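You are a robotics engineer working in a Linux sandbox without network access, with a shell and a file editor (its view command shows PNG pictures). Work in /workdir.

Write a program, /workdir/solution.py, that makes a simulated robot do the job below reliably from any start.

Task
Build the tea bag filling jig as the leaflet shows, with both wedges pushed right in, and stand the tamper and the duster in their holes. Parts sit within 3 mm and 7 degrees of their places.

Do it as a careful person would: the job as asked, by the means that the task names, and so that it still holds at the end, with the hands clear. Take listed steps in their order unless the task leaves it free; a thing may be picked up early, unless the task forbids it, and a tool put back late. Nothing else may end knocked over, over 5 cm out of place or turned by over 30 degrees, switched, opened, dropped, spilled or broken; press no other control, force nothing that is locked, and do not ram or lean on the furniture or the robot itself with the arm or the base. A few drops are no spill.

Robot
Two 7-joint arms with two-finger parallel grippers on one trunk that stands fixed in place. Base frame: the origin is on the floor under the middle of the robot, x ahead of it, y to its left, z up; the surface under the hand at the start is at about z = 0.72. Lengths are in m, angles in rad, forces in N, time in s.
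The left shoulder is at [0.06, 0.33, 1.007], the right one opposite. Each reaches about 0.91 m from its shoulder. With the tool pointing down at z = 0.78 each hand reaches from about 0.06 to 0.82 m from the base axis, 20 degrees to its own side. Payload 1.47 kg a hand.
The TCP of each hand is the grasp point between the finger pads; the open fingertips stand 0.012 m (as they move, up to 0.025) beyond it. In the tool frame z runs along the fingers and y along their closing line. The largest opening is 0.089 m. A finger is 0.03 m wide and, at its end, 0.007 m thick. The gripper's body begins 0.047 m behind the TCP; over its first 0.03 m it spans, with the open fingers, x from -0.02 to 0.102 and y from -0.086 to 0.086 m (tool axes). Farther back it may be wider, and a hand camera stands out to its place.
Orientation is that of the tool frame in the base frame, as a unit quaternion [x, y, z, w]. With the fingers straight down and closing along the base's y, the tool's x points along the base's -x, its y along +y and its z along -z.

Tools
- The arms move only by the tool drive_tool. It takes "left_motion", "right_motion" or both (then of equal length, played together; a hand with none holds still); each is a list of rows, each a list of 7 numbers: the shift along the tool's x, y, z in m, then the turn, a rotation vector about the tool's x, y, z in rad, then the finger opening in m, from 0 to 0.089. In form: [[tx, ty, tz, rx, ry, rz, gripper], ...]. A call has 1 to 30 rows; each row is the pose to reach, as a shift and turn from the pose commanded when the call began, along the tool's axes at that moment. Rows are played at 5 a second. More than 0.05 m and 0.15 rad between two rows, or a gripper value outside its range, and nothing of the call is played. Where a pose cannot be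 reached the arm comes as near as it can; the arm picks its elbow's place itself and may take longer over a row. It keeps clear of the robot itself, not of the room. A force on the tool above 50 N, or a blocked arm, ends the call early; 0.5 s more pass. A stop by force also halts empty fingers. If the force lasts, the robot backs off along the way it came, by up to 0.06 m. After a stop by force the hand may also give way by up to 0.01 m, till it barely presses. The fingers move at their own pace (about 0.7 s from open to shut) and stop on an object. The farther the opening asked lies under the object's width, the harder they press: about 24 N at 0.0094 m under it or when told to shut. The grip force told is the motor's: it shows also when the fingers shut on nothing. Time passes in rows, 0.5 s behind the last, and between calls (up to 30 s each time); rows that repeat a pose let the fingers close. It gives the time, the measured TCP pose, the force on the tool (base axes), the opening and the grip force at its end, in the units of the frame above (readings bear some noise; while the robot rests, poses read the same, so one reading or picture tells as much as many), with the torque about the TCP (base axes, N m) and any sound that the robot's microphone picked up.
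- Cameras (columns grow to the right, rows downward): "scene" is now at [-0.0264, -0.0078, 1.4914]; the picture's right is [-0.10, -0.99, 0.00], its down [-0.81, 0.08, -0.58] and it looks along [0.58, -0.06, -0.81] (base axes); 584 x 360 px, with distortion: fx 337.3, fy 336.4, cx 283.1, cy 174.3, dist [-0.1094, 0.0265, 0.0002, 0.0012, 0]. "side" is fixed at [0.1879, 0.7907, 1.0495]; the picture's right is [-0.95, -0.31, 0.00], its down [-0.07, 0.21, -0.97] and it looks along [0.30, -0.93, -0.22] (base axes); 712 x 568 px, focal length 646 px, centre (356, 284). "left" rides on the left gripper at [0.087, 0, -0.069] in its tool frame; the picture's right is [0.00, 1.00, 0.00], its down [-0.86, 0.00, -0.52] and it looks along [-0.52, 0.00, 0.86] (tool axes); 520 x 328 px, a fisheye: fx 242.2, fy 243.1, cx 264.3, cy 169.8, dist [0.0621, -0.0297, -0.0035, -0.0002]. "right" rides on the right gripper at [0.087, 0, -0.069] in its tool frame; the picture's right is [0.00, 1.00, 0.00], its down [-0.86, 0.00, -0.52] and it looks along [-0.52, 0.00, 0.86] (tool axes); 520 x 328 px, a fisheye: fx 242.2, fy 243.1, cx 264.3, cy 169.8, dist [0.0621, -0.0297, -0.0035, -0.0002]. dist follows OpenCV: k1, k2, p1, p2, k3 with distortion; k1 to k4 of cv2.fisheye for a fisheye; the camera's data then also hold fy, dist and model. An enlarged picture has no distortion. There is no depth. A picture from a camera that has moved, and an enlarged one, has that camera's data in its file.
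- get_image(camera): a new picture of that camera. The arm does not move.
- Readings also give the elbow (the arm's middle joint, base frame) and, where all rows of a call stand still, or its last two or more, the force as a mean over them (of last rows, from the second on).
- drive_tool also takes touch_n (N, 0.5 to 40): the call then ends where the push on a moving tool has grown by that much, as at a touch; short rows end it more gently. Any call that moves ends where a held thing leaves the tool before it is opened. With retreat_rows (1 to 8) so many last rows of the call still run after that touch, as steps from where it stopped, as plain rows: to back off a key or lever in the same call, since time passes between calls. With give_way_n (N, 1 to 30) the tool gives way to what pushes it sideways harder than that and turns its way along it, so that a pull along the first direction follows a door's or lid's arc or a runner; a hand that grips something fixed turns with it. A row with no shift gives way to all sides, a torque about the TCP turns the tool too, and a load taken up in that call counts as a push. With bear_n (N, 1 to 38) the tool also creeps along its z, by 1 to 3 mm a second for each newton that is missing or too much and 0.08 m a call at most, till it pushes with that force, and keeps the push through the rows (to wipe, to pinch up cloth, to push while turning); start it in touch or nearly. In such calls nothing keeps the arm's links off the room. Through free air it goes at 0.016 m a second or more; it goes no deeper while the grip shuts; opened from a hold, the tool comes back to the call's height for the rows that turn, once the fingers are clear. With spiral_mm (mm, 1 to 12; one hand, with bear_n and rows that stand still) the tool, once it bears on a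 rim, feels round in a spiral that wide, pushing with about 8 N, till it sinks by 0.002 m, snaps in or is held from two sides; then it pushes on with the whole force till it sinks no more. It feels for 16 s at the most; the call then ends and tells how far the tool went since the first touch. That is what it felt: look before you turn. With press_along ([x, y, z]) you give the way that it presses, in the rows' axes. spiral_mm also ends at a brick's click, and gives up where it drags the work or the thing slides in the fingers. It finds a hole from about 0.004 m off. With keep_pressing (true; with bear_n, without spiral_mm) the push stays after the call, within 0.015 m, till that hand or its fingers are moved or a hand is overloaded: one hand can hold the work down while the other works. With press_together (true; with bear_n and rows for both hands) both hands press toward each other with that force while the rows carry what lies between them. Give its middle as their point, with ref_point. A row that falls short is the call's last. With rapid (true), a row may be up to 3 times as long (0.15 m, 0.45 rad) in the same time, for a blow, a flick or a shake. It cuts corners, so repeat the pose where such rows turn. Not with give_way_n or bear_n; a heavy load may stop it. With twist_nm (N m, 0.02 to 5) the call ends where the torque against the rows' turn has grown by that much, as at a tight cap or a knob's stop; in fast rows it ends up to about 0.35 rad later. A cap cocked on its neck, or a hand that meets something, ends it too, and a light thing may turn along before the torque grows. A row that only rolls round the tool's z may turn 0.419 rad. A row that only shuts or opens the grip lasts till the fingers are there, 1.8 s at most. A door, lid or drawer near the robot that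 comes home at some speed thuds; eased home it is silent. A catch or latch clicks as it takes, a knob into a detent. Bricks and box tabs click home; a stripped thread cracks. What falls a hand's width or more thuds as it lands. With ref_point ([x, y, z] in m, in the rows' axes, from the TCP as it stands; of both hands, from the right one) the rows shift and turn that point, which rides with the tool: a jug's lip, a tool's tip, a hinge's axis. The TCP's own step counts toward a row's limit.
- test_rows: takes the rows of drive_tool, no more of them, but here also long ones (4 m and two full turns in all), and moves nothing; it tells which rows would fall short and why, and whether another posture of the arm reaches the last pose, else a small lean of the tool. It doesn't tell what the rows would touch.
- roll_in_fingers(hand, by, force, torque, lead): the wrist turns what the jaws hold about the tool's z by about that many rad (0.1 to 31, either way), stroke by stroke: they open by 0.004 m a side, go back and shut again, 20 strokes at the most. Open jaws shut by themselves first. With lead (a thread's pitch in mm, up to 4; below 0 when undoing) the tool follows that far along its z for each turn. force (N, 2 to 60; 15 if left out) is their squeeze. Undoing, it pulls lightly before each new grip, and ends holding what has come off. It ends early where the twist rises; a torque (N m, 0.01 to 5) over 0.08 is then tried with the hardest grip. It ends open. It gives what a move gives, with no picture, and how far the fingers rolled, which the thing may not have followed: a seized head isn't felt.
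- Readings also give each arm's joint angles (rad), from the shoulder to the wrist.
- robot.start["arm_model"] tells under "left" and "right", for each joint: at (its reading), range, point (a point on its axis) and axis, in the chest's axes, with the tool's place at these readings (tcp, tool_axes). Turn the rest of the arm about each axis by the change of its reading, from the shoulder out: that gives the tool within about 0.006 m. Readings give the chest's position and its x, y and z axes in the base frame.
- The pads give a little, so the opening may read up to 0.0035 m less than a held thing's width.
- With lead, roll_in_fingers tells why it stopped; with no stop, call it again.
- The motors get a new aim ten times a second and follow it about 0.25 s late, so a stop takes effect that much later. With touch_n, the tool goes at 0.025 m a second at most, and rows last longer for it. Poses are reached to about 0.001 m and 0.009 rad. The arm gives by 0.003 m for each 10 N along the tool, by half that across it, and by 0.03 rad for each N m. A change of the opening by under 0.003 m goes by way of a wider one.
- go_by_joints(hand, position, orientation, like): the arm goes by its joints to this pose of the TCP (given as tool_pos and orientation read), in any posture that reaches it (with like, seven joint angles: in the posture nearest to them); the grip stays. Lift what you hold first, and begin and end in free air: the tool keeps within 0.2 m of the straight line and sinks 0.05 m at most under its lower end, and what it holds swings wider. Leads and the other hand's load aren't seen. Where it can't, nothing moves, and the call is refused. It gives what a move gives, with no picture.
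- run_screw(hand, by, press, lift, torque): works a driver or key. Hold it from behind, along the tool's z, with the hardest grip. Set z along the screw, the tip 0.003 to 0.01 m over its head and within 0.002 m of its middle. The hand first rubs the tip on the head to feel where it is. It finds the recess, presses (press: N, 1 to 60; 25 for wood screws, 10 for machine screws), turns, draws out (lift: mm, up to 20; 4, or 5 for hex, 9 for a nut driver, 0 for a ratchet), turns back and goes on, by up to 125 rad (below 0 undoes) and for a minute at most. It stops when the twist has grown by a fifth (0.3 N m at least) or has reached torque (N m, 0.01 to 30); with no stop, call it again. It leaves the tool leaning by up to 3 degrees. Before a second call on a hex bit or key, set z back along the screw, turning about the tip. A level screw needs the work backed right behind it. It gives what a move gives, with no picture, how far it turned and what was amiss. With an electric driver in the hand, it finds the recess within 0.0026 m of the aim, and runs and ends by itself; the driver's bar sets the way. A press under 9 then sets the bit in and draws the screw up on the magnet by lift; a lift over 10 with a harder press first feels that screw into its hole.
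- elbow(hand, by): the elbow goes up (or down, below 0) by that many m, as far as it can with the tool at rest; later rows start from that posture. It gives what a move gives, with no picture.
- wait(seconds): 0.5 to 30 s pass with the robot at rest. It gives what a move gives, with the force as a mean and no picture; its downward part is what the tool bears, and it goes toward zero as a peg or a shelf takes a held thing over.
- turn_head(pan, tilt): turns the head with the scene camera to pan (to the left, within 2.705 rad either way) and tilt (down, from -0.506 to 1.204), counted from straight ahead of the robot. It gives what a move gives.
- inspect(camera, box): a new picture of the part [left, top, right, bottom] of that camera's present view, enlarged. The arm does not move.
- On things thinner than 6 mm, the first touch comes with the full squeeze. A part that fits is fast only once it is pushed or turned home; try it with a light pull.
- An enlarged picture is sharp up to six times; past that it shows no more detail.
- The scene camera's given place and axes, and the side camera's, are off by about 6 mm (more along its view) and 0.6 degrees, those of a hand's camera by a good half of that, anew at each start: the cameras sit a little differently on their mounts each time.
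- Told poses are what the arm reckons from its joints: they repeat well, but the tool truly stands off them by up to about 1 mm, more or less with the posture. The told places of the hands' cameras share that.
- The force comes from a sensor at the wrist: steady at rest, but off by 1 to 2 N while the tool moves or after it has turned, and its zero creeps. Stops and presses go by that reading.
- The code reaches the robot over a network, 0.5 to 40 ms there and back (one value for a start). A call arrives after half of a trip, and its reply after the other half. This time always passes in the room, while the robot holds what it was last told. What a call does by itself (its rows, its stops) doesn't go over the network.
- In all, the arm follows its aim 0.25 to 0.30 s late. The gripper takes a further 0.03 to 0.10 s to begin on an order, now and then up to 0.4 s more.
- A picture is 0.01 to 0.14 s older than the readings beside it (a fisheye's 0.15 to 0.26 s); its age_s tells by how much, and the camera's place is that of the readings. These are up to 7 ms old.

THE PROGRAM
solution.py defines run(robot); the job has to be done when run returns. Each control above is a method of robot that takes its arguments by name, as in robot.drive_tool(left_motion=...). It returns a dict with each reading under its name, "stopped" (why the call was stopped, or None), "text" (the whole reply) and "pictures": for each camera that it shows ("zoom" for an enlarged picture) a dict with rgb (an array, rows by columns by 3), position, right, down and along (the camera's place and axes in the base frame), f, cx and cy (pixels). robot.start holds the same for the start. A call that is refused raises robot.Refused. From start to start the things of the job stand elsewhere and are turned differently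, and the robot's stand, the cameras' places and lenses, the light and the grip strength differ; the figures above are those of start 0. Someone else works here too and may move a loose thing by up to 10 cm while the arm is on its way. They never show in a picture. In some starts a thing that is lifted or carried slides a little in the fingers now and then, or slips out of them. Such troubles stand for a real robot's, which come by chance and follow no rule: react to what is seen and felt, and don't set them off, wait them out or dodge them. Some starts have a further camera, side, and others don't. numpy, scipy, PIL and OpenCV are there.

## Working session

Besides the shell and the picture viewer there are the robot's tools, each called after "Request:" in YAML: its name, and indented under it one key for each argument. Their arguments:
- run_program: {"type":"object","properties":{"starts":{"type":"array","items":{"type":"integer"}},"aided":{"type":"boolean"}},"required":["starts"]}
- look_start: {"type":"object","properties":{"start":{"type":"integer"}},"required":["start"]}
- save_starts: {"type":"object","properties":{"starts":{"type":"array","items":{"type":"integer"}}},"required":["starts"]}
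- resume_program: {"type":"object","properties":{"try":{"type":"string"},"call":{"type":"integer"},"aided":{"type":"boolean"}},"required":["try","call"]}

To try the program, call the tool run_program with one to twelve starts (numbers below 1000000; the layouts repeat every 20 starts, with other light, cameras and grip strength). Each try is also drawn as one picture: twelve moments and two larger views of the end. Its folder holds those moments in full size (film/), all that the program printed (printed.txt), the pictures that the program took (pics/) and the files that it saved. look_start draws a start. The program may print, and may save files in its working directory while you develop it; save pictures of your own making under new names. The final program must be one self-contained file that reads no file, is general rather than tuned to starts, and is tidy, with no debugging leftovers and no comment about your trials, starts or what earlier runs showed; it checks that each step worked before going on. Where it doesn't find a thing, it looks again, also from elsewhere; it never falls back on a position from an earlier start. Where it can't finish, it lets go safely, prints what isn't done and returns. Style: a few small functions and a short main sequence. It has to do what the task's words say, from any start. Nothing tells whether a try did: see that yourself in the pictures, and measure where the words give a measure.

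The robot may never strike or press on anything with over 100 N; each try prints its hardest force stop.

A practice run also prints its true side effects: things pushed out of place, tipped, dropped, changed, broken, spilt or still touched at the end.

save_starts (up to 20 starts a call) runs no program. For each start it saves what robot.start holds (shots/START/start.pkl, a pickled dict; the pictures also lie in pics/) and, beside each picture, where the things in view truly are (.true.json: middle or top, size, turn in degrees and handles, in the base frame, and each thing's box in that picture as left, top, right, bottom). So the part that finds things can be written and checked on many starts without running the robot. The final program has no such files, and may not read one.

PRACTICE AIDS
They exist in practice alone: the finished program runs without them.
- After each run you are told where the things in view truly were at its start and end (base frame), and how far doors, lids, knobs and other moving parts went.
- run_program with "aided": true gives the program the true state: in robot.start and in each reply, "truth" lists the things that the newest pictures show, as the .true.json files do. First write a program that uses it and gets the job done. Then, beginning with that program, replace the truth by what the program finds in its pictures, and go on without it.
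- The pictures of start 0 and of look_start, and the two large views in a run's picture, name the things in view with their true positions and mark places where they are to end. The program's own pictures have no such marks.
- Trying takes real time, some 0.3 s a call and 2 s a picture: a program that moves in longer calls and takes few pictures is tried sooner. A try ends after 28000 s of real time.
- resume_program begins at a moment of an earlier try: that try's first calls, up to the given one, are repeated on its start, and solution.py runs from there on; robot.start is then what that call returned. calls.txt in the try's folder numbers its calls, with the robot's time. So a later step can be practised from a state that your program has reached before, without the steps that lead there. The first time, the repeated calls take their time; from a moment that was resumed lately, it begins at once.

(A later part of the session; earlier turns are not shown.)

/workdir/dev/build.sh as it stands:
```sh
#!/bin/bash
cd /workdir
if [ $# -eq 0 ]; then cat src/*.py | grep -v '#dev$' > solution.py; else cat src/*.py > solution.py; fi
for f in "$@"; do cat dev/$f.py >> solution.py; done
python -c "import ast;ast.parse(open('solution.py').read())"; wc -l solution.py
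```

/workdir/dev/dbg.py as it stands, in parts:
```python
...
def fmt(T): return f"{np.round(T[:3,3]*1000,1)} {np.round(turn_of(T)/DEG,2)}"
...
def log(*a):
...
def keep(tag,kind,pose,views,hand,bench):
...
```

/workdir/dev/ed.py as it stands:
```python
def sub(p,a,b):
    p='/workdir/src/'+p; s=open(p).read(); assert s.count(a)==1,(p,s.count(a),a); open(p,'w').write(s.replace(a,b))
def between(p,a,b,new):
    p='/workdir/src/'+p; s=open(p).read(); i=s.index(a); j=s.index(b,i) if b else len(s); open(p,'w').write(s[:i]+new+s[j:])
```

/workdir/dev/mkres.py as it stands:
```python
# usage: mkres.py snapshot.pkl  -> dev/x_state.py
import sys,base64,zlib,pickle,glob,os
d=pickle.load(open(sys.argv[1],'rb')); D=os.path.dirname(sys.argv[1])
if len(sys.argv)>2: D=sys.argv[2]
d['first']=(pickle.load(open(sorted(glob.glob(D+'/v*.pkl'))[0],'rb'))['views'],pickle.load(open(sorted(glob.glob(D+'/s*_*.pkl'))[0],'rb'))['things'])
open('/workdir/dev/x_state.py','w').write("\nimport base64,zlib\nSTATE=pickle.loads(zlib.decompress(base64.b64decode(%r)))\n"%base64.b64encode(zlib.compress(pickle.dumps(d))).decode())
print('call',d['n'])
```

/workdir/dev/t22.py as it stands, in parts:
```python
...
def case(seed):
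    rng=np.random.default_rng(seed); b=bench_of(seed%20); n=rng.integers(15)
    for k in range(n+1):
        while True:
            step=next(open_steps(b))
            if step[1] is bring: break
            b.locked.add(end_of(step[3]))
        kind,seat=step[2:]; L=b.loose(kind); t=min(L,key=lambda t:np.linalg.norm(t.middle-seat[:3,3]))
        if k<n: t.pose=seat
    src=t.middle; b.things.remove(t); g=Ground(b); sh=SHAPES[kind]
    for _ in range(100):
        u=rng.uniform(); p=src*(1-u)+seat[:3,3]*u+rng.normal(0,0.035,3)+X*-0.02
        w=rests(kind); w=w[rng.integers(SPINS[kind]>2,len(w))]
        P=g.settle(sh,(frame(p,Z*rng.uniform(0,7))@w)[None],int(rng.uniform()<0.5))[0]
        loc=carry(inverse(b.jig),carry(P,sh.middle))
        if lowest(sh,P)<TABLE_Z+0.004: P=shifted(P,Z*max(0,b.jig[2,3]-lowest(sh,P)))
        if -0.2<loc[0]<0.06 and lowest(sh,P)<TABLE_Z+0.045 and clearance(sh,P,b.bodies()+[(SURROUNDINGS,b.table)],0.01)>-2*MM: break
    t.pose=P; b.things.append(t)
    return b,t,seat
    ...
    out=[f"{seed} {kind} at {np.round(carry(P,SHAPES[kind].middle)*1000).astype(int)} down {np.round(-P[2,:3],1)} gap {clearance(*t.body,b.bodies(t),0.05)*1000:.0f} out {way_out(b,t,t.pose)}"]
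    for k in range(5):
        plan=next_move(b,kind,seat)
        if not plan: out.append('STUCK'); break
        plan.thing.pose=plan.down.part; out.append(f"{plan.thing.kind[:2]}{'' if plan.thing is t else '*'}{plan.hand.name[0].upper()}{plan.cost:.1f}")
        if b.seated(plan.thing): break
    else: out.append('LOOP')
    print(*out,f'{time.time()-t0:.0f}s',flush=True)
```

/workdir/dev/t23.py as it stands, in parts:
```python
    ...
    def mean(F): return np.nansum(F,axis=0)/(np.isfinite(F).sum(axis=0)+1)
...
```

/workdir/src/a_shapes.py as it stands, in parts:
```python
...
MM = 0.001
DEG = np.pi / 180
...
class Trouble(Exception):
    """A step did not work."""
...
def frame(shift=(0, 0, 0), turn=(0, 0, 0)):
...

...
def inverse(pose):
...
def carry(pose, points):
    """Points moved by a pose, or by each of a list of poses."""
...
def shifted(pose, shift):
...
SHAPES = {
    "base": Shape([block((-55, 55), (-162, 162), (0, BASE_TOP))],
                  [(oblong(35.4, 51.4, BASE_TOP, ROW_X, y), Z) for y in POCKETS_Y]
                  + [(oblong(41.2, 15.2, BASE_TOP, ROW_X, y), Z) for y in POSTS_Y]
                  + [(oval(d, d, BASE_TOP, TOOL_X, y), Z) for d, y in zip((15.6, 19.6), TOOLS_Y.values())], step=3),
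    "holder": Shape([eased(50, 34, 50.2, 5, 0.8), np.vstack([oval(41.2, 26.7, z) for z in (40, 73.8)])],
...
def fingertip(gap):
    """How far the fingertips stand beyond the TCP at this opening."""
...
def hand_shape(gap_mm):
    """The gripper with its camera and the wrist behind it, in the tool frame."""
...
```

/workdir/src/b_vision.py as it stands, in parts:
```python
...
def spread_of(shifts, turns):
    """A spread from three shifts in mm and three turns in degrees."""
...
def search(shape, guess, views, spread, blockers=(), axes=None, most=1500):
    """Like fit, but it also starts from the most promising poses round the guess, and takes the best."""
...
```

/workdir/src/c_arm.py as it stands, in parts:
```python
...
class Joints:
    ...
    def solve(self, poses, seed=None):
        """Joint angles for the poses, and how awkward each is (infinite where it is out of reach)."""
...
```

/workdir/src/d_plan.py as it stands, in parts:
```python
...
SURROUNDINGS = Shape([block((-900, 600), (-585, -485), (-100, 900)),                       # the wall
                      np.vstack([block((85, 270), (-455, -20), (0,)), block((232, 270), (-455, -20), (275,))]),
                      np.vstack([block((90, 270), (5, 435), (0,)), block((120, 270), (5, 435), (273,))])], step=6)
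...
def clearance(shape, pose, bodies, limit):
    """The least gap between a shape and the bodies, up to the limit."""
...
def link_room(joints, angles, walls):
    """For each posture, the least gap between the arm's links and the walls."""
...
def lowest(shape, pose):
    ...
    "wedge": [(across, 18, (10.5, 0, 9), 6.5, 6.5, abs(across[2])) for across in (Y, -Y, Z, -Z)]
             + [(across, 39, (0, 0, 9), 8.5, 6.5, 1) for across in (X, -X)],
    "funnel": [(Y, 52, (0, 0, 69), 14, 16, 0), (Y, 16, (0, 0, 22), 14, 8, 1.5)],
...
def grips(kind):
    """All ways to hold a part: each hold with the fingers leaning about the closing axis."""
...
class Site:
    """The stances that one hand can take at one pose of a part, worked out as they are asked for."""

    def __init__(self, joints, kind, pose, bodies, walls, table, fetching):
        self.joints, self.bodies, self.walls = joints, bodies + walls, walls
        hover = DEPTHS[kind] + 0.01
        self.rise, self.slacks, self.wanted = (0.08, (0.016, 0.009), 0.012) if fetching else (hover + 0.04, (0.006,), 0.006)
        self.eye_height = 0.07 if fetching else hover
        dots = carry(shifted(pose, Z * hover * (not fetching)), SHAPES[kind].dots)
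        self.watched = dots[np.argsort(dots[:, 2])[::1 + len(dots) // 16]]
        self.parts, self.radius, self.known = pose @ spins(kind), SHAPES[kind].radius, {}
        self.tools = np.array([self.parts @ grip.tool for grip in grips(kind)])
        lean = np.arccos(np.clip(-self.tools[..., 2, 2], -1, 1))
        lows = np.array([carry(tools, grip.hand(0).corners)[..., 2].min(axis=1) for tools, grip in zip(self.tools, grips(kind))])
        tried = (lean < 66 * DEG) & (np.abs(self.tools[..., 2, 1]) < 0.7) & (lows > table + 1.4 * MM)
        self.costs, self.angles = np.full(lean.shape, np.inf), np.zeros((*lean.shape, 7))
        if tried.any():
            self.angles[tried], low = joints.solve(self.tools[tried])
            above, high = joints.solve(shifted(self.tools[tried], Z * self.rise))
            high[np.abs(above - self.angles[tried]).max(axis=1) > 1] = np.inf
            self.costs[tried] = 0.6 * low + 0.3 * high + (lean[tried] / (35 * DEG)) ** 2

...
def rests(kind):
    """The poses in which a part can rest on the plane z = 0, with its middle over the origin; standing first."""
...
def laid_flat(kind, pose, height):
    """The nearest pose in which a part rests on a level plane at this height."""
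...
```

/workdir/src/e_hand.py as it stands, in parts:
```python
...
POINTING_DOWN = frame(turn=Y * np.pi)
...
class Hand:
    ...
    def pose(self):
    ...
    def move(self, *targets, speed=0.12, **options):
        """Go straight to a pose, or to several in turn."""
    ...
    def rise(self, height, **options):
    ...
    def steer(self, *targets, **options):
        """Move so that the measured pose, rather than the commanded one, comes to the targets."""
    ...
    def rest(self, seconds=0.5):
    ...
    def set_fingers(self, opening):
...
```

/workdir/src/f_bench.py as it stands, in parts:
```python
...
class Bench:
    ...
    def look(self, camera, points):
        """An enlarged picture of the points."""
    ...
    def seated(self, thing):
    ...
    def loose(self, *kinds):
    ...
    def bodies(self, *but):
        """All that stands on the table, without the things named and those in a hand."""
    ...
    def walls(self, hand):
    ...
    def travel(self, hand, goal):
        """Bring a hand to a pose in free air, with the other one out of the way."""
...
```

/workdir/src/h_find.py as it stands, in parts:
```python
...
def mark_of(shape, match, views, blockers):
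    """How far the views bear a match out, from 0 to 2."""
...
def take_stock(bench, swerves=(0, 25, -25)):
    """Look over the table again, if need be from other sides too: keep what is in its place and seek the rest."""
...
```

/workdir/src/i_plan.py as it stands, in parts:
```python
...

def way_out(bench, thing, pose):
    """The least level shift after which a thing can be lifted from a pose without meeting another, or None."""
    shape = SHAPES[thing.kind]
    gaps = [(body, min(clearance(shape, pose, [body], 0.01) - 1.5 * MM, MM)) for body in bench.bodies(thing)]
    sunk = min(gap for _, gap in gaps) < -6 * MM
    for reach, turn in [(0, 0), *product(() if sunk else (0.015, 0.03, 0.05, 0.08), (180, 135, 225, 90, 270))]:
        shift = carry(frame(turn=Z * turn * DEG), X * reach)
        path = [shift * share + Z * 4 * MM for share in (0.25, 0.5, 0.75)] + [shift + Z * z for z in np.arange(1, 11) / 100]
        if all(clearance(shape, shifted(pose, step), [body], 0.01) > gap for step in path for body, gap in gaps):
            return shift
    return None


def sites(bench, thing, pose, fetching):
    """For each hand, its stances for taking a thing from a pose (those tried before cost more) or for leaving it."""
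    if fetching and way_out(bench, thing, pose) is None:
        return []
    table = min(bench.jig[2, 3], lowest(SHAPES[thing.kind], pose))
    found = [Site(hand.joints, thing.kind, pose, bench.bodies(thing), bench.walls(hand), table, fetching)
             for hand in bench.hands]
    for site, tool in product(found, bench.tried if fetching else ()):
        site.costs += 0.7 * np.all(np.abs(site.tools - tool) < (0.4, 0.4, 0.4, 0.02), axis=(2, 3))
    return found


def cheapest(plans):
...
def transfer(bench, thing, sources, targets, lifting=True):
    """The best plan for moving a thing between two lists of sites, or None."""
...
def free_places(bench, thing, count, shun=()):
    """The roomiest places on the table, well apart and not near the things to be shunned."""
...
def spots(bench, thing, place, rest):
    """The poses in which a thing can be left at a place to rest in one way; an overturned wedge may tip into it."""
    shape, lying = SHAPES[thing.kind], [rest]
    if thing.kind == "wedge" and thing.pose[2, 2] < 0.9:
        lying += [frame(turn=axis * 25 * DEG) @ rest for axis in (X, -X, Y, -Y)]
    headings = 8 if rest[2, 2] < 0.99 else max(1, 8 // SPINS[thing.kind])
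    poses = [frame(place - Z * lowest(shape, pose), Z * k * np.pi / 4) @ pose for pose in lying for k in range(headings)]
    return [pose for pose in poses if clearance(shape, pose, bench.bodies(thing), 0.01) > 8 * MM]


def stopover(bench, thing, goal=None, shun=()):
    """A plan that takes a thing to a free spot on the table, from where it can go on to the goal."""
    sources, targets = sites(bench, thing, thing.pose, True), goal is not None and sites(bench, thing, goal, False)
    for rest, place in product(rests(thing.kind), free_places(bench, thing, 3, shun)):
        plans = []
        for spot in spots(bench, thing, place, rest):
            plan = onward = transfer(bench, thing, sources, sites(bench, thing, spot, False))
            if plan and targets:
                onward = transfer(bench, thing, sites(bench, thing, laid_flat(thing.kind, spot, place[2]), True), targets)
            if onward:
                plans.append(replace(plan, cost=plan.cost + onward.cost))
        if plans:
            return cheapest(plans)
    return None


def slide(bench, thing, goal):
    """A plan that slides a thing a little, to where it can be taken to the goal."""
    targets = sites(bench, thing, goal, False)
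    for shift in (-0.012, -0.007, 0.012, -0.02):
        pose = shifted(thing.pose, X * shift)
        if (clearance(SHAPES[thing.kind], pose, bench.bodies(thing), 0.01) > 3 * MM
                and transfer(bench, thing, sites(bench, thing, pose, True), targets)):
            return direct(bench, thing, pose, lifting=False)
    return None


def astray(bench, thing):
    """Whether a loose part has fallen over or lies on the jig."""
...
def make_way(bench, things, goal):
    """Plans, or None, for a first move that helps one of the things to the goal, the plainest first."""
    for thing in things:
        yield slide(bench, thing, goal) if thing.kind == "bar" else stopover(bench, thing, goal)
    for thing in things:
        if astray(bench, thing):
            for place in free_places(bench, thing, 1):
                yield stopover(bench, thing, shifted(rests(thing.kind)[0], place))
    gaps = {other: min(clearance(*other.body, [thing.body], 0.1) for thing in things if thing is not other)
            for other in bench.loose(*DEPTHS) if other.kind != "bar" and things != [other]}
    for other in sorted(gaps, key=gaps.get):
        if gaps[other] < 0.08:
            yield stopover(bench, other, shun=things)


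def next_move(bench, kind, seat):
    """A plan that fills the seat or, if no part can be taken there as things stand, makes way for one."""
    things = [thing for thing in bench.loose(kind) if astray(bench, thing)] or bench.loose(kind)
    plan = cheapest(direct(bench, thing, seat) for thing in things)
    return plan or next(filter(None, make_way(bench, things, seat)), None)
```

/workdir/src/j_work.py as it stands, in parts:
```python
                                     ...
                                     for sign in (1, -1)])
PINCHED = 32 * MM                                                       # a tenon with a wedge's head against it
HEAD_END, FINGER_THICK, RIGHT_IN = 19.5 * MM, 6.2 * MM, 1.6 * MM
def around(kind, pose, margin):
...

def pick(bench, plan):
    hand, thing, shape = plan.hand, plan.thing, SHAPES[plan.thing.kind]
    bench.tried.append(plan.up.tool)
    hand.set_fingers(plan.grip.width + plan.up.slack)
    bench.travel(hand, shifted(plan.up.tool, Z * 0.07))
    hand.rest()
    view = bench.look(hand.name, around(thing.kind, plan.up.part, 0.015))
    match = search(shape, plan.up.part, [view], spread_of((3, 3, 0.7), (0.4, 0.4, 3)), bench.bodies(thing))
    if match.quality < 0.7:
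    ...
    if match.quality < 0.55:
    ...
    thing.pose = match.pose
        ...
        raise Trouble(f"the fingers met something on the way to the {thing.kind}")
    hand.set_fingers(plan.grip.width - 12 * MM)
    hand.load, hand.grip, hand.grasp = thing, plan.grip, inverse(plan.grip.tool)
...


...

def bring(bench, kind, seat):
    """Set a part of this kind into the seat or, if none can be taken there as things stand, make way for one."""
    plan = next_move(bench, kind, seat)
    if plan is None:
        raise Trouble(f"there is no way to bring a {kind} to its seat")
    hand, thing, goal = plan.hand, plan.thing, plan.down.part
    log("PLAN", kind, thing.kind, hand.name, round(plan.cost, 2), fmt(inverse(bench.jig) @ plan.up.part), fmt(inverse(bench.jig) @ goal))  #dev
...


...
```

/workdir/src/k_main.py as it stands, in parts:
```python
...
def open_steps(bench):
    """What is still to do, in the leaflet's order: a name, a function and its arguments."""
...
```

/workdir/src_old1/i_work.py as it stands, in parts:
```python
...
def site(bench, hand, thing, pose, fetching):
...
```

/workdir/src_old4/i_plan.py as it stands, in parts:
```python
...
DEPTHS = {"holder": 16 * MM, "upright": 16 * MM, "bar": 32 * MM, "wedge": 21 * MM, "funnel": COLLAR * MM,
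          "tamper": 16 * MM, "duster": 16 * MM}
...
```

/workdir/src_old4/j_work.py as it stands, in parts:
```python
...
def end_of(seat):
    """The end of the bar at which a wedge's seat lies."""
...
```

```bash
cd /workdir; python - <<'E'
exec(open('/workdir/dev/ed.py').read())
sub('i_plan.py','''        lying += [frame(turn=axis * 25 * DEG) @ rest for axis in (X, -X, Y, -Y)]
''','''        tilt = 20 * DEG if abs(rest[2, 0]) > 0.5 else 30 * DEG
        lying += [frame(turn=axis * tilt) @ rest for axis in (X, -X, Y, -Y)]
''')
between('i_plan.py','def way_out(','def sites(','''def passage(bench, thing, pose):
    """A test of whether a thing can go from a pose through some shifts without running into another."""
    shape = SHAPES[thing.kind]
    gaps = [(body, min(clearance(shape, pose, [body], 0.01) - 1.5 * MM, MM)) for body in bench.bodies(thing)]
    return lambda path: all(clearance(shape, shifted(pose, step), [body], 0.01) > gap for step in path for body, gap in gaps)


def way_out(bench, thing, pose):
    """The least level shift after which a thing can be lifted from a pose without meeting another, or None."""
    free, sunk = passage(bench, thing, pose), clearance(SHAPES[thing.kind], pose, bench.bodies(thing), 0.01) < -4.5 * MM
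    for reach, turn in [(0, 0), *product(() if sunk else (0.015, 0.03, 0.05, 0.08), (180, 135, 225, 90, 270))]:
        shift = carry(frame(turn=Z * turn * DEG), X * reach)
        if free([shift * share + Z * 4 * MM for share in (0.25, 0.5, 0.75)] + [shift + Z * z for z in np.arange(1, 11) / 100]):
            return shift
    return None


''')
open('src/i_plan.py','a').write('''

def ways_into_the_open(bench, thing):
    """Level shifts that give a thing more room or bring it nearer to the middle of the table, the best first."""
    shape, free = SHAPES[thing.kind], passage(bench, thing, thing.pose)
    others, middle = bench.bodies(thing) + [(SURROUNDINGS, bench.table)], carry(bench.table, -X * 0.12)

    def openness(shift):
        far = np.linalg.norm(np.maximum(np.abs(thing.middle + shift - middle)[:2] - (0.05, 0.3), 0))
        return clearance(shape, shifted(thing.pose, shift), others, 0.06) - 0.5 * far

    shifts = [carry(frame(turn=Z * turn), X * reach) for turn in np.arange(16) * np.pi / 8 for reach in (0.04, 0.07)]
    shifts = [shift for shift in shifts if openness(shift) > openness(0 * X) + 0.01
              and free(np.outer((0.1, 0.2, 0.4, 0.6, 0.8, 1), shift))]
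    return sorted(shifts, key=openness, reverse=True)


def drag_plan(bench, thing):
    """A hand, a pose in which its shut fingertips bear on top of a thing, and a shift to draw it by; or None."""
    skin = carry(thing.pose, SHAPES[thing.kind].skin)
    top = skin[skin[:, 2] > skin[:, 2].max() - 1.5 * MM].mean(axis=0)
    ways = list(product(np.arange(0, 360, 22.5), (0, -25, 25), (0, -10, 10)))
    tools = np.array([frame(top, Z * heading * DEG) @ frame(turn=X * lean * DEG) @ POINTING_DOWN
                      @ frame(X * aside * MM - Z * fingertip(0)) for heading, lean, aside in ways])
    options = []
    for hand, shift in product(bench.hands, ways_into_the_open(bench, thing)[:6]):
        (angles, start), (_, end) = hand.joints.solve(tools), hand.joints.solve(shifted(tools, shift + Z * 0.05))
        costs = start + end + [abs(lean) / 25 + abs(aside) / 20 for _, lean, aside in ways]
        costs[link_room(hand.joints, angles, bench.walls(hand)) < 0.01] = np.inf
        for k in filter(lambda k: np.isfinite(costs[k]), np.argsort(costs)):
            if all(clearance(hand_shape(0), shifted(tools[k], step), bench.bodies(thing) + bench.walls(hand), 0.01) > 2.5 * MM
                   for step in (0 * Z, 0.02 * Z, 0.05 * Z, 0.2 * shift, 0.5 * shift, shift)):
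                options.append((costs[k] + 0.3 * len(options), hand, tools[k], shift))
                break
    return min(options, key=itemgetter(0))[1:] if options else None
''')
sub('j_work.py','''def bring(bench, kind, seat):
    """Set a part of this kind into the seat or, if none can be taken there as things stand, make way for one."""
    plan = next_move(bench, kind, seat)
    if plan is None:
        raise Trouble(f"there is no way to bring a {kind} to its seat")
''','''def draw_out(bench, things):
    """Draw one of the things into the open, with the shut fingertips pressing lightly on its top."""
    for thing in things:
        plan = drag_plan(bench, thing)
        if plan:
            hand, tool, shift = plan
            log("DRAG", thing.kind, hand.name, fmt(tool), shift)  #dev
            hand.set_fingers(0)
            bench.travel(hand, shifted(tool, Z * 0.05))
            if hand.steer(*(shifted(tool, Z * z) for z in (0.008, -0.008)), touch_n=3) and hand.pose[2, 3] < tool[2, 3] + 0.006:
                hand.move(shifted(hand.aim, shift), speed=0.015, bear_n=4, press_along=(-hand.aim[2, :3]).tolist())
                thing.pose = shifted(thing.pose, shift)
            hand.rise(0.06, speed=0.08)
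            return take_stock(bench)
    bench.things = [thing for thing in bench.things if thing not in things]
    raise Trouble(f"there is no way to take hold of a {things[0].kind}")


def bring(bench, kind, seat):
    """Set a part of this kind into the seat or, if none can be taken there as things stand, make way for one."""
    plan = next_move(bench, kind, seat)
    if plan is None:
        return draw_out(bench, bench.loose(kind))
''')
between('j_work.py','def pick(','    hand.set_fingers(plan.grip.width - 12','''def sight_part(bench, hand, thing, pose):
    """Measure where a part lies under the hand."""
    shape, others, spread = SHAPES[thing.kind], bench.bodies(thing), spread_of((3, 3, 0.7), (0.4, 0.4, 3))
    hand.rest()
    views = [bench.look(hand.name, around(thing.kind, pose, 0.015))]
    match = search(shape, pose, views, spread, others)
    if match.quality < 0.7:
        match = search(shape, match.pose, views, spread_of((5, 5, 1.5), (3, 3, 6)), others, most=4000)
    keep("pick", thing.kind, match.pose, views, hand, bench)  #dev
    log("pick", thing.kind, hand.name, "moved", fmt(inverse(pose) @ match.pose), round(match.quality, 2), round(match.seen, 2))  #dev
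    thing.pose = match.pose
    for roll in WEDGE_ROLLS if thing.kind == "wedge" else ():
        rolled = search(shape, match.pose @ roll, views, spread, others)
        if rolled.quality > 0.75 and mark_of(shape, rolled, views, others) > mark_of(shape, match, views, others) + 0.1:
            thing.pose, match = rolled.pose, rolled
            raise Trouble("the wedge lies on another side")
    if match.quality < 0.55:
        bench.things.remove(thing)
        raise Trouble(f"the {thing.kind} is not where it was")


def pick(bench, plan):
    hand, thing = plan.hand, plan.thing
    bench.tried.append(plan.up.tool)
    hand.set_fingers(plan.grip.width + plan.up.slack)
    bench.travel(hand, shifted(plan.up.tool, Z * 0.07))
    sight_part(bench, hand, thing, plan.up.part)
    tool = thing.pose @ plan.grip.tool
    if hand.steer(tool, touch_n=5) and hand.pose[2, 3] > tool[2, 3] + 3 * MM:
        raise Trouble(f"the fingers met something on the way to the {thing.kind}")
''')
sub('j_work.py','''            thing.pose, match = rolled.pose, rolled
''','''            thing.pose = rolled.pose
''')
sub('j_work.py','''PINCHED = 32''','''WEDGE_ROLLS = [frame(Z * 9 * MM, X * turn * DEG) @ frame(-Z * 9 * MM) for turn in (90, -90, 180)]
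PINCHED = 32''')
E
python - <<'E'
s=open('/workdir/dev/t22.py').read()
s=s.replace("""        while True:
            step=next(open_steps(b))
            if step[1] is bring: break
            b.locked.add(end_of(step[3]))
""","""        step=next(open_steps(b))
""").replace("n=rng.integers(15)","n=rng.choice([0,1,2,3,4,5,6,7,8,7,8,9,10,11,12,13,14,13,14])").replace("u=rng.uniform();","u=rng.uniform()**2;")
s=s.replace("""        if not plan: out.append('STUCK'); break
        plan.thing.pose=plan.down.part; out.append(f"{plan.thing.kind[:2]}{'' if plan.thing is t else '*'}{plan.hand.name[0].upper()}{plan.cost:.1f}")
""","""        if not plan:
            d=drag_plan(b,t)
            if not d: out.append('STUCK'); break
            t.pose=shifted(t.pose,d[2]); out.append(f'drag{np.round(d[2][:2]*1000)}')
            if clearance(*t.body,b.bodies(t),0.01)>3*MM: t.pose=laid_flat(kind,t.pose,b.jig[2,3])
            continue
        plan.thing.pose=plan.down.part; out.append(f"{plan.thing.kind[:2]}{'' if plan.thing is t else '*'}{plan.hand.name[0].upper()}{plan.cost:.1f}")
        if not b.seated(plan.thing): plan.thing.pose=laid_flat(plan.thing.kind,plan.thing.pose,b.jig[2,3])
""")
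open('/workdir/dev/t22.py','w').write(s)
E
(timeout 560 python dev/t22.py $(seq 100 139) > /tmp/a.txt 2>&1 & timeout 560 python dev/t22.py $(seq 140 179) > /tmp/b.txt 2>&1; wait); cat /tmp/a.txt /tmp/b.txt | sed -e 's/  */ /g; s/\[ /[/g; s/out \[0. 0. 0.\]//; s/out \[-0. 0. 0.\]//'
```

```text
100 funnel at [-92 300 38] down [0. 0. 1.] gap 6  fuL9.8 fuL2.7 4s
101 upright at [-174 -91 21] down [0. 1. -0.] gap 15  upR4.6 1s
102 wedge at [-112 209 9] down [-0. -0. -1.] gap 22  weL2.4 1s
103 wedge at [-160 263 20] down [1. -0. 0.] gap 34  weL6.9 weR3.9 weR1.6 59s
104 funnel at [-60 197 38] down [0. 0. 1.] gap 9  fuL9.9 fuR2.7 6s
105 upright at [-88 73 38] down [-0. 1. 0.2] gap -0  upR6.6 0s
106 wedge at [-200 365 9] down [0. -0. 1.] gap 50  drag[49. -49.] fu*L0.0 fu*L0.9 STUCK 282s
107 holder at [-168 -98 19] down [-0. 1. 0.1] gap -2  hoR7.0 ho*R0.1 4s
108 holder at [34 -226 61] down [-0. 0. 1.] gap 0  hoR10.3 hoR5.9 4s
109 wedge at [-61 174 16] down [0.2 1. 0. ] gap -1  drag[-65. -27.] weR13.0 weR5.4 weL3.3 152s
110 funnel at [-88 137 19] down [1. 0. -0.3] gap 0  fuL3.2 1s
111 wedge at [-41 -151 33] down [-0. 0. -1.] gap -0  weR4.2 weR1.7 2s
112 holder at [-58 -40 68] down [0.6 -0.2 -0.8] gap -1  hoR1.0 0s
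113 upright at [-47 68 44] down [-0. 1. 0.] gap -0  upR5.8 1s
114 holder at [-108 -225 37] down [-0. -0. -1.] gap 3  hoR3.5 1s
115 funnel at [-28 133 62] down [0. 0. 1.] gap -0 out [-0.015 0. 0. ] fuR10.8 fuL2.8 5s
116 upright at [-155 -200 8] down [1. 0. -0.] gap 4  upR6.8 0s
117 holder at [-188 -309 37] down [-0. -0. 1.] gap 9  hoR12.7 hoR4.8 5s
140 funnel at [-48 206 38] down [0. 0. 1.] gap 18  fuL10.2 fuL3.2 4s
141 wedge at [-196 221 9] down [-0. -1. -0.] gap 50  fu*R0.9 weR12.6 weL4.4 weR1.7 114s
142 holder at [-117 -203 37] down [-0. -0. -1.] gap 13  ho*R0.5 5s
143 tamper at [-17 -324 21] down [1. -0. -0.3] gap -0  taR6.8 4s
144 upright at [-81 -389 21] down [0. 1. -0.] gap 31  upR5.5 upR0.2 3s
145 wedge at [-92 15 9] down [-0. -0. -1.] gap 25  weR1.9 0s
146 duster at [-22 -377 23] down [0.9 0.1 -0.3] gap -1  duR4.5 3s
147 holder at [-45 -131 61] down [-0. 0. 1.] gap 0  hoL12.2 hoL7.1 7s
148 holder at [-164 -238 37] down [-0. -0. -1.] gap 50  ho*R0.2 1s
149 upright at [-97 -298 57] down [-0.5 0. -0.8] gap 50  upR1.6 0s
150 wedge at [-137 358 9] down [0. -0. 1.] gap 24  weL13.0 weL3.7 weR1.8 43s
151 funnel at [-122 410 19] down [1. 0. -0.3] gap 35  fuL2.6 1s
152 funnel at [-64 393 52] down [0.6 0.5 0.6] gap -1  fuL6.5 fuR2.8 5s
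153 funnel at [-97 302 38] down [0. 0. 1.] gap 7  fuL10.2 fuL2.8 4s
154 upright at [-79 -180 24] down [1. -0.1 -0.2] gap -0  upR6.7 upR4.8 4s
155 holder at [-54 -88 49] down [1. -0.2 -0.1] gap -1  hoR4.3 0s
156 duster at [-30 -422 10] down [1. 0. -0.] gap 20  duR7.8 duR5.0 4s
157 holder at [-97 -145 50] down [0. -0.1 -1. ] gap -0  ho*R0.5 2s
158 wedge at [-134 -59 9] down [0. -0. 1.] gap 50  weR10.9 weR4.0 weR1.9 48s
159 duster at [25 -283 32] down [1. 0. -0.] gap -1  duR8.3 duR4.5 9s
160 holder at [-185 -15 22] down [0.2 1. 0.2] gap -1  we*R1.1 hoL7.5 hoR5.8 ho*R0.0 67s
161 duster at [24 -229 32] down [1. 0. -0.] gap -1  drag[-70. 0.] duR5.8 duR4.9 22s
162 wedge at [-199 247 9] down [-0. -0. -1.] gap 50  weL3.2 0s
163 wedge at [-160 325 9] down [0. -0. 1.] gap 43  weL9.6 weR3.7 weR1.6 63s
164 wedge at [-135 357 20] down [1. -0. 0.] gap 50  weL5.4 weL2.0 5s
165 funnel at [-88 -55 45] down [0.1 -0.6 0.8] gap 0  fuL7.9 fuR2.6 6s
166 tamper at [48 -330 33] down [1. -0. -0.] gap -1  taR9.2 taL4.4 15s
167 funnel at [-43 315 47] down [1. 0. -0.3] gap -1  fuL3.2 2s
```

```bash
cd /workdir; python - <<'E'
exec(open('/workdir/dev/ed.py').read())
sub('d_plan.py','8.5, 6.5, 1)','8, 6.3, 1)')
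sub('d_plan.py','''    def __init__(self, joints, kind, pose, bodies, walls, table, fetching):''','''    def __init__(self, joints, kind, pose, bodies, walls, table, fetching, partner):''')
sub('d_plan.py','''        lows = np.array([carry(tools, grip.hand(0).corners)[..., 2].min(axis=1) for tools, grip in zip(self.tools, grips(kind))])
        tried = (lean < 66 * DEG) & (np.abs(self.tools[..., 2, 1]) < 0.7) & (lows > table + 1.4 * MM)
''','''        tried = (lean < 66 * DEG) & (np.abs(self.tools[..., 2, 1]) < 0.7)
        tried &= np.isfinite(partner.costs).any(axis=1, keepdims=True) if partner else True
        for index in np.flatnonzero(tried.any(axis=1)):
            corners = carry(self.tools[index], grips(kind)[index].hand(0).corners)
            tried[index] &= corners[..., 2].min(axis=1) > table + 1.4 * MM
''')
between('i_plan.py','def sites(','    for site, tool in','''def sites(bench, thing, pose, fetching, partners=(None, None)):
    """For each hand, its stances for taking a thing from a pose (those tried before cost more) or for leaving it.

    Only grips that also suit the partners, the sites at the other end of the move, are worked out.
    """
    if fetching and way_out(bench, thing, pose) is None:
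        return []
    table = min(bench.jig[2, 3], lowest(SHAPES[thing.kind], pose))
    found = [Site(hand.joints, thing.kind, pose, bench.bodies(thing), bench.walls(hand), table, fetching, partner)
             for hand, partner in zip(bench.hands, partners)]
''')
between('i_plan.py','def stopover(','def slide(','''def stopover(bench, thing, goal=None, shun=()):
    """A plan that takes a thing to a free spot on the table, from where it can go on to the goal (if there is one)."""
    sources, targets = sites(bench, thing, thing.pose, True), goal is not None and sites(bench, thing, goal, False)
    ways = [rest for rest in rests(thing.kind) if rest[2, 2] > thing.pose[2, 2] - 0.7]
    for rest, place in product(ways, free_places(bench, thing, 3, shun)):
        plans = []
        for spot in spots(bench, thing, place, rest):
            plan = onward = transfer(bench, thing, sources, sites(bench, thing, spot, False, sources))
            if plan and targets:
                resting = laid_flat(thing.kind, spot, place[2])
                onward = transfer(bench, thing, sites(bench, thing, resting, True, targets), targets)
            if onward:
                plans.append(replace(plan, cost=plan.cost + onward.cost))
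        if plans:
            return cheapest(plans)
    return None


''')
sub('i_plan.py','''            for place in free_places(bench, thing, 1):
                yield stopover(bench, thing, shifted(rests(thing.kind)[0], place))
''','''            yield stopover(bench, thing)
''')
E
(timeout 500 python dev/t22.py 103 106 109 141 150 158 160 163 $(seq 118 139) > /tmp/a.txt 2>&1 & timeout 500 python dev/t22.py $(seq 168 210) > /tmp/b.txt 2>&1; wait); cat /tmp/a.txt /tmp/b.txt | sed -e 's/  */ /g; s/\[ /[/g; s/out \[0. 0. 0.\]//; s/out \[-0. 0. 0.\]//' | grep -E "wedge|STUCK|LOOP|drag|Error|[0-9][0-9]s"
```

```text
103 wedge at [-160 263 20] down [1. -0. 0.] gap 34  weL1.5 weR3.9 weR1.6 35s
106 wedge at [-200 365 9] down [0. -0. 1.] gap 50  weL5.4 weL3.8 weL1.8 10s
109 wedge at [-61 174 16] down [0.2 1. 0. ] gap -1  weL4.2 weR7.3 weR5.5 weL3.1 29s
141 wedge at [-196 221 9] down [-0. -1. -0.] gap 50  weL3.1 weR6.8 weR1.7 13s
150 wedge at [-137 358 9] down [0. -0. 1.] gap 24  weL13.1 weL3.9 weR1.9 8s
158 wedge at [-134 -59 9] down [0. -0. 1.] gap 50  weR7.8 weR4.0 weR1.7 12s
160 holder at [-185 -15 22] down [0.2 1. 0.2] gap -1  hoR5.1 hoR7.2 hoR7.2 hoR7.2 hoR7.2 LOOP 54s
163 wedge at [-160 325 9] down [0. -0. 1.] gap 43  weL7.0 weL4.3 weR1.9 16s
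118 wedge at [-21 -180 9] down [0. -0. 1.] gap 9 out [-0.015 0. 0. ] drag[-49. -49.] weR7.9 weR3.4 weR1.6 26s
119 wedge at [-116 241 9] down [0. -0. 1.] gap 18  weR9.6 weR3.8 weL1.4 14s
122 duster at [-2 -360 33] down [1. 0.2 0. ] gap -0  drag[-65. 27.] duR6.4 duR5.1 12s
125 wedge at [-167 234 9] down [0. -0. 1.] gap 50  weL8.2 weR3.6 weL1.4 17s
127 wedge at [-179 207 9] down [-0. -0. -1.] gap 50  weR2.2 0s
129 wedge at [-197 366 9] down [-0.1 1. -0. ] gap 44  weR3.1 weR8.8 weR3.3 weL3.1 16s
131 wedge at [-164 252 9] down [-0. -1. -0.] gap 50  weL7.7 weR3.6 weR1.6 10s
133 wedge at [-167 114 9] down [0. -0. 1.] gap 50  weR6.4 weR4.8 weR2.3 15s
135 wedge at [-178 179 9] down [-0.1 1. -0. ] gap 50  weL9.2 weL4.7 weR1.9 12s
137 wedge at [-96 -33 9] down [-0.1 1. -0. ] gap 20  weR11.5 weR4.2 weR1.5 13s
139 wedge at [-133 261 9] down [-0.1 1. -0. ] gap 35  weL2.2 weR6.1 weL1.6 11s
168 wedge at [-99 -41 9] down [0. -0. 1.] gap 23  weL2.1 weR5.7 weR3.6 weR1.7 29s
178 wedge at [-151 393 9] down [-0. -1. -0.] gap 44  weL7.9 weL4.2 weL1.8 11s
187 wedge at [-181 262 20] down [1. -0. 0.] gap 40  weL3.6 weL1.6 3s
188 wedge at [-198 221 9] down [-0.1 1. -0. ] gap 50  weL9.5 weR3.4 weR1.5 11s
189 wedge at [-150 206 9] down [-0.1 1. -0. ] gap 42  weL14.2 weR4.4 weR1.7 8s
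192 tamper at [1 -245 18] down [1. -0.1 0.2] gap -1  drag[-65. -27.] taR6.5 15s
194 tamper at [32 -319 31] down [1. -0.2 -0. ] gap -1  taR7.4 taL4.4 10s
198 wedge at [-33 -104 32] down [-0. -1. -0.] gap -1  drag[-70. 0.] weR7.6 weR1.8 32s
199 wedge at [-157 285 9] down [-0. -1. -0.] gap 23  weL2.3 weR6.5 weL1.7 16s
202 holder at [0 -280 61] down [0. 0. 1.] gap 0  hoR8.7 hoR1.9 hoR1.0 hoR1.0 hoR1.0 LOOP 55s
205 wedge at [-134 294 9] down [0. -0. 1.] gap 21  weL1.0 weL5.5 weR3.5 weL1.4 25s
206 wedge at [-136 355 9] down [0. -0. 1.] gap 29  weL0.4 weL5.7 weL3.8 weL1.8 23s
```

```bash
cd /workdir; python - <<'E'
exec(open('/workdir/dev/ed.py').read())
sub('i_plan.py','''def stopover(bench, thing, goal=None, shun=()):
    """A plan that takes a thing to a free spot on the table, from where it can go on to the goal (if there is one)."""''',
'''def stopover(bench, thing, goal=None, shun=(), gain=-0.5):
    """A plan that takes a thing to a free spot, more upright by the gain, from where it can go on to the goal, if any."""''')
sub('i_plan.py','thing.pose[2, 2] - 0.7]','thing.pose[2, 2] + gain]')
between('i_plan.py','''    for thing in things:
        if astray(bench, thing):''','def next_move(','''    for thing in things:
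        yield stopover(bench, thing, gain=0.5)
    gaps = {other: min(clearance(*other.body, [thing.body], 0.1) for thing in things if thing is not other)
            for other in bench.loose(*DEPTHS) if other.kind != "bar" and things != [other]}
    for other in sorted(gaps, key=gaps.get):
        if gaps[other] < 0.08:
            yield stopover(bench, other, shun=things)
    for thing in things:
        if clearance(*thing.body, bench.bodies(thing), 0.02) < 8 * MM:
            yield stopover(bench, thing)


''')
E
(timeout 560 python dev/t22.py 160 202 109 168 205 206 $(seq 211 260) > /tmp/a.txt 2>&1 & timeout 560 python dev/t22.py 103 129 $(seq 261 310) > /tmp/b.txt 2>&1; wait); cat /tmp/a.txt /tmp/b.txt | wc -l;  cat /tmp/a.txt /tmp/b.txt | sed -e 's/  */ /g; s/\[ /[/g; s/out \[0. 0. 0.\]//; s/out \[-0. 0. 0.\]//' | grep -E "STUCK|LOOP|drag|Error|[2-9][0-9]s|[0-9][0-9][0-9]s"
```

```text
93
160 holder at [-185 -15 22] down [0.2 1. 0.2] gap -1  we*R1.1 hoR3.5 fu*R1.1 hoR6.6 ho*R0.1 39s
202 holder at [0 -280 61] down [0. 0. 1.] gap 0  hoR8.7 STUCK 21s
109 wedge at [-61 174 16] down [0.2 1. 0. ] gap -1  weL4.2 STUCK 26s
168 wedge at [-99 -41 9] down [0. -0. 1.] gap 23  drag[-49. 49.] weR7.0 weR3.8 weR1.6 26s
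205 wedge at [-134 294 9] down [0. -0. 1.] gap 21  fu*L0.4 weL10.2 weR4.4 weL1.7 24s
206 wedge at [-136 355 9] down [0. -0. 1.] gap 29  fu*L0.9 weL5.7 weL3.7 weL1.8 23s
212 holder at [-85 -227 67] down [0.5 0.5 0.7] gap -0  hoR5.0 hoR7.0 ho*R0.2 29s
213 holder at [-47 -119 41] down [0. 1. -0.] gap -0  up*R0.2 hoR4.6 we*L3.2 we*R2.7 drag[-15. 37.] LOOP 81s
222 wedge at [-41 6 43] down [1. -0. 0.] gap -0  weR5.8 weL3.9 weR1.7 40s
224 tamper at [-31 -348 10] down [1. -0. -0.] gap 1  du*R1.0 drag[-49. 49.] taR6.5 25s
227 wedge at [-175 201 9] down [-0.1 1. -0. ] gap 50  we*L0.6 fu*L1.0 STUCK 26s
229 wedge at [-30 197 9] down [0. -0. 1.] gap 14  drag[-65. -27.] weR6.6 weR5.0 weL3.1 23s
234 wedge at [-156 265 9] down [0. -0. 1.] gap 29  fu*L0.0 fu*L0.7 weL5.4 weL3.5 weL1.6 38s
243 tamper at [-55 -71 32] down [0.9 -0.1 -0.4] gap -0  taL9.2 taL4.8 23s
245 duster at [16 -252 32] down [1. 0. -0.] gap -1  drag[-70. 0.] duR4.3 14s
103 wedge at [-160 263 20] down [1. -0. 0.] gap 34  fu*L0.8 weL4.4 weR1.9 33s
129 wedge at [-197 366 9] down [-0.1 1. -0. ] gap 44  fu*R0.7 drag[27. -65.] weL7.2 weL2.8 13s
267 wedge at [-145 285 9] down [-0.1 1. -0. ] gap 31  fu*L0.1 drag[-27. -65.] weL7.3 weL1.9 16s
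270 wedge at [-108 391 9] down [0. -0. 1.] gap 26  fu*L0.0 weL5.5 weL3.9 weL1.5 26s
271 duster at [16 -253 32] down [1. 0. -0.] gap -1  drag[-70. 0.] duR5.6 17s
273 holder at [-110 -199 50] down [-0. 0. 1.] gap -0  hoR14.4 ho*R1.1 STUCK 46s
274 wedge at [-74 68 9] down [-0. 0. -1.] gap -0  drag[-65. 27.] weR1.8 10s
277 holder at [-55 -340 17] down [0. 1. -0.] gap 30  du*R1.2 ta*R0.7 STUCK 30s
278 wedge at [-79 -132 9] down [-0. -1. -0.] gap 13  drag[-65. 27.] weR6.5 weR1.8 14s
281 wedge at [-66 2 9] down [-0.1 1. -0. ] gap 1  drag[-65. 27.] weR7.2 weR1.6 14s
298 wedge at [-86 7 9] down [-0.1 1. -0. ] gap 24  drag[-49. 49.] weL7.5 weR1.7 11s
```

```bash
cd /workdir; python - <<'E'
exec(open('/workdir/dev/ed.py').read())
sub('d_plan.py','fetching, partner):','fetching, partners):')
sub('d_plan.py','''        tried &= np.isfinite(partner.costs).any(axis=1, keepdims=True) if partner else True
''','''        if partners:
            tried &= np.any([np.isfinite(site.costs).any(axis=1, keepdims=True) for site in partners], axis=0)
''')
sub('i_plan.py','partners=(None, None)):','partners=()):')
sub('i_plan.py','''fetching, partner)
             for hand, partner in zip(bench.hands, partners)]''','''fetching,
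                  [pair[k] for pair in partners if pair]) for k, hand in enumerate(bench.hands)]''')
between('i_plan.py','def stopover(','def slide(','''def better_rests(thing, gain):
    """The ways to rest in which a thing is more upright than now, by the gain at least."""
    return [rest for rest in rests(thing.kind) if rest[2, 2] > thing.pose[2, 2] + gain]


def stopover(bench, thing, goals=(), shun=(), gain=-0.5):
    """A plan that takes a thing to a free spot, from where it can go on to one of the goals, if there are any."""
    sources, targets = sites(bench, thing, thing.pose, True), [sites(bench, thing, goal, False) for goal in goals]
    for rest, place in product(better_rests(thing, gain), free_places(bench, thing, 4, shun)):
        plans = []
        for spot in spots(bench, thing, place, rest):
            plan = onward = transfer(bench, thing, sources, sites(bench, thing, spot, False, [sources]))
            if plan and targets:
                again = sites(bench, thing, laid_flat(thing.kind, spot, place[2]), True, targets)
                onward = cheapest(transfer(bench, thing, again, target) for target in targets)
            if onward:
                plans.append(replace(plan, cost=plan.cost + onward.cost))
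        if plans:
            return cheapest(plans)
    return None


''')
sub('i_plan.py','else stopover(bench, thing, goal)','else stopover(bench, thing, [goal])')
sub('i_plan.py','''        yield stopover(bench, thing, gain=0.5)
''','''        yield stopover(bench, thing, gain=0.5)
        for rest in better_rests(thing, 0.5)[-1:]:
            goals = [spot for place in free_places(bench, thing, 2) for spot in spots(bench, thing, place, rest)]
            yield stopover(bench, thing, goals) if goals else None
''')
E
sed -i 's/for k in range(5):/for k in range(7):/' dev/t22.py
(timeout 560 python dev/t22.py 160 202 109 168 205 206 212 213 222 224 227 229 234 > /tmp/a.txt 2>&1 & timeout 560 python dev/t22.py 103 129 267 270 273 277 278 281 298 106 141 150 > /tmp/b.txt 2>&1; wait); cat /tmp/a.txt /tmp/b.txt | sed -e 's/  */ /g; s/\[ /[/g; s/out \[0. 0. 0.\]//; s/out \[-0. 0. 0.\]//'
```

```text
160 holder at [-185 -15 22] down [0.2 1. 0.2] gap -1  hoL7.5 hoR5.8 ho*R0.0 20s
202 holder at [0 -280 61] down [0. 0. 1.] gap 0  hoR8.7 hoR7.0 hoR5.1 hoR0.4 37s
109 wedge at [-61 174 16] down [0.2 1. 0. ] gap -1  weL6.5 weR9.4 weR3.3 weL3.1 52s
168 wedge at [-99 -41 9] down [0. -0. 1.] gap 23  drag[-49. 49.] weR7.0 weR3.8 weR1.6 52s
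205 wedge at [-134 294 9] down [0. -0. 1.] gap 21  fu*L0.4 weL10.2 weR4.4 weL1.7 44s
206 wedge at [-136 355 9] down [0. -0. 1.] gap 29  fu*L0.9 weL5.7 weL3.7 weL1.8 36s
212 holder at [-85 -227 67] down [0.5 0.5 0.7] gap -0  hoR5.0 hoR7.0 ho*R0.2 26s
213 holder at [-47 -119 41] down [0. 1. -0.] gap -0  hoR6.9 hoR8.4 hoR0.4 39s
222 wedge at [-41 6 43] down [1. -0. 0.] gap -0  weR4.9 weL3.8 weR1.6 77s
224 tamper at [-31 -348 10] down [1. -0. -0.] gap 1  du*R1.0 drag[-49. 49.] taR6.5 56s
227 wedge at [-175 201 9] down [-0.1 1. -0. ] gap 50  weR6.8 weL3.9 weR1.9 28s
229 wedge at [-30 197 9] down [0. -0. 1.] gap 14  drag[-65. -27.] weR6.6 weR5.0 weL3.1 44s
103 wedge at [-160 263 20] down [1. -0. 0.] gap 34  weL2.8 weR3.7 weR1.6 55s
129 wedge at [-197 366 9] down [-0.1 1. -0. ] gap 44  weR5.9 weR8.8 weR3.3 weL3.1 27s
267 wedge at [-145 285 9] down [-0.1 1. -0. ] gap 31  weL6.1 weL6.5 weL1.7 17s
270 wedge at [-108 391 9] down [0. -0. 1.] gap 26  fu*L0.0 weL5.5 weL3.9 weL1.5 50s
273 holder at [-110 -199 50] down [-0. 0. 1.] gap -0  hoR14.4 hoR10.8 hoR5.7 ho*R0.3 56s
277 holder at [-55 -340 17] down [0. 1. -0.] gap 30  hoR9.2 hoR8.0 hoR0.5 19s
278 wedge at [-79 -132 9] down [-0. -1. -0.] gap 13  drag[-65. 27.] weR6.5 weR1.8 34s
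281 wedge at [-66 2 9] down [-0.1 1. -0. ] gap 1  drag[-65. 27.] weR7.2 weR1.6 33s
298 wedge at [-86 7 9] down [-0.1 1. -0. ] gap 24  weR7.5 weR7.2 weR1.7 32s
106 wedge at [-200 365 9] down [0. -0. 1.] gap 50  weL5.4 weL3.8 weL1.8 21s
141 wedge at [-196 221 9] down [-0. -1. -0.] gap 50  weL6.3 weR6.8 weR1.7 25s
150 wedge at [-137 358 9] down [0. -0. 1.] gap 24  weL13.1 weL3.9 weR1.9 10s
```

```bash
cd /workdir; python dev/mkres.py runs/021_start31/s337_wedge.pkl; dev/build.sh dbg x_state
```

```text
call 337
2007 solution.py
```

Request:
resume_program:
  try: "021_start31"
  call: 337

```text
start 31: the program ran to its end; ended at 1044 s after 312 calls; force stops 0; side effects: none; picture: runs/022_start31/film.png
truly, at the start (base frame, m): jig base middle [0.59, -0.165, 0.732], turned -90.0 degrees; bag holder middle [0.47, -0.391, 0.757], turned -116.0 degrees; bag holder middle [0.396, -0.367, 0.757], turned -123.0 degrees; bag holder middle [0.399, -0.518, 0.757], turned -32.0 degrees; bag holder middle [0.517, -0.54, 0.757], turned -134.0 degrees; upright middle [0.513, -0.474, 0.783], turned 62.0 degrees; upright middle [0.485, -0.598, 0.783], turned -85.0 degrees; funnel bar middle [0.425, -0.136, 0.726], turned 100.0 degrees; locking wedge middle [0.387, 0.169, 0.729], turned -47.0 degrees; locking wedge middle [0.394, 0.111, 0.729], turned -75.0 degrees; leaf funnel middle [0.614, 0.273, 0.757], turned -120.0 degrees; leaf funnel middle [0.607, 0.177, 0.761], turned -90.0 degrees; leaf funnel middle [0.617, 0.047, 0.757], turned 50.0 degrees; leaf funnel middle [0.516, 0.249, 0.757], turned 103.0 degrees; leaf tamper middle [0.608, -0.523, 0.771], turned -90.0 degrees; leaf duster middle [0.608, -0.578, 0.772], turned -90.0 degrees
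truly, at the end (base frame, m): jig base middle [0.59, -0.165, 0.732], turned -90.0 degrees; bag holder middle [0.61, -0.258, 0.765], turned -90.0 degrees; bag holder middle [0.609, -0.196, 0.765], turned -90.0 degrees; bag holder middle [0.61, -0.072, 0.765], turned -90.0 degrees; bag holder middle [0.611, -0.134, 0.765], turned -90.0 degrees; upright middle [0.61, -0.305, 0.791], turned 90.0 degrees; upright middle [0.61, -0.025, 0.791], turned 91.0 degrees; funnel bar middle [0.61, -0.165, 0.83], turned 90.0 degrees; locking wedge middle [0.611, -0.312, 0.845], turned -90.0 degrees; locking wedge middle [0.611, -0.019, 0.845], turned 91.0 degrees; leaf funnel middle [0.611, -0.195, 0.83], turned -118.0 degrees; leaf funnel middle [0.61, -0.134, 0.83], turned -114.0 degrees; leaf funnel middle [0.611, -0.259, 0.83], turned 113.0 degrees; leaf funnel middle [0.611, -0.072, 0.83], turned 73.0 degrees; leaf tamper middle [0.556, -0.115, 0.775], turned -45.0 degrees; leaf duster middle [0.556, -0.215, 0.776], turned -45.0 degrees
The jig is built.
```

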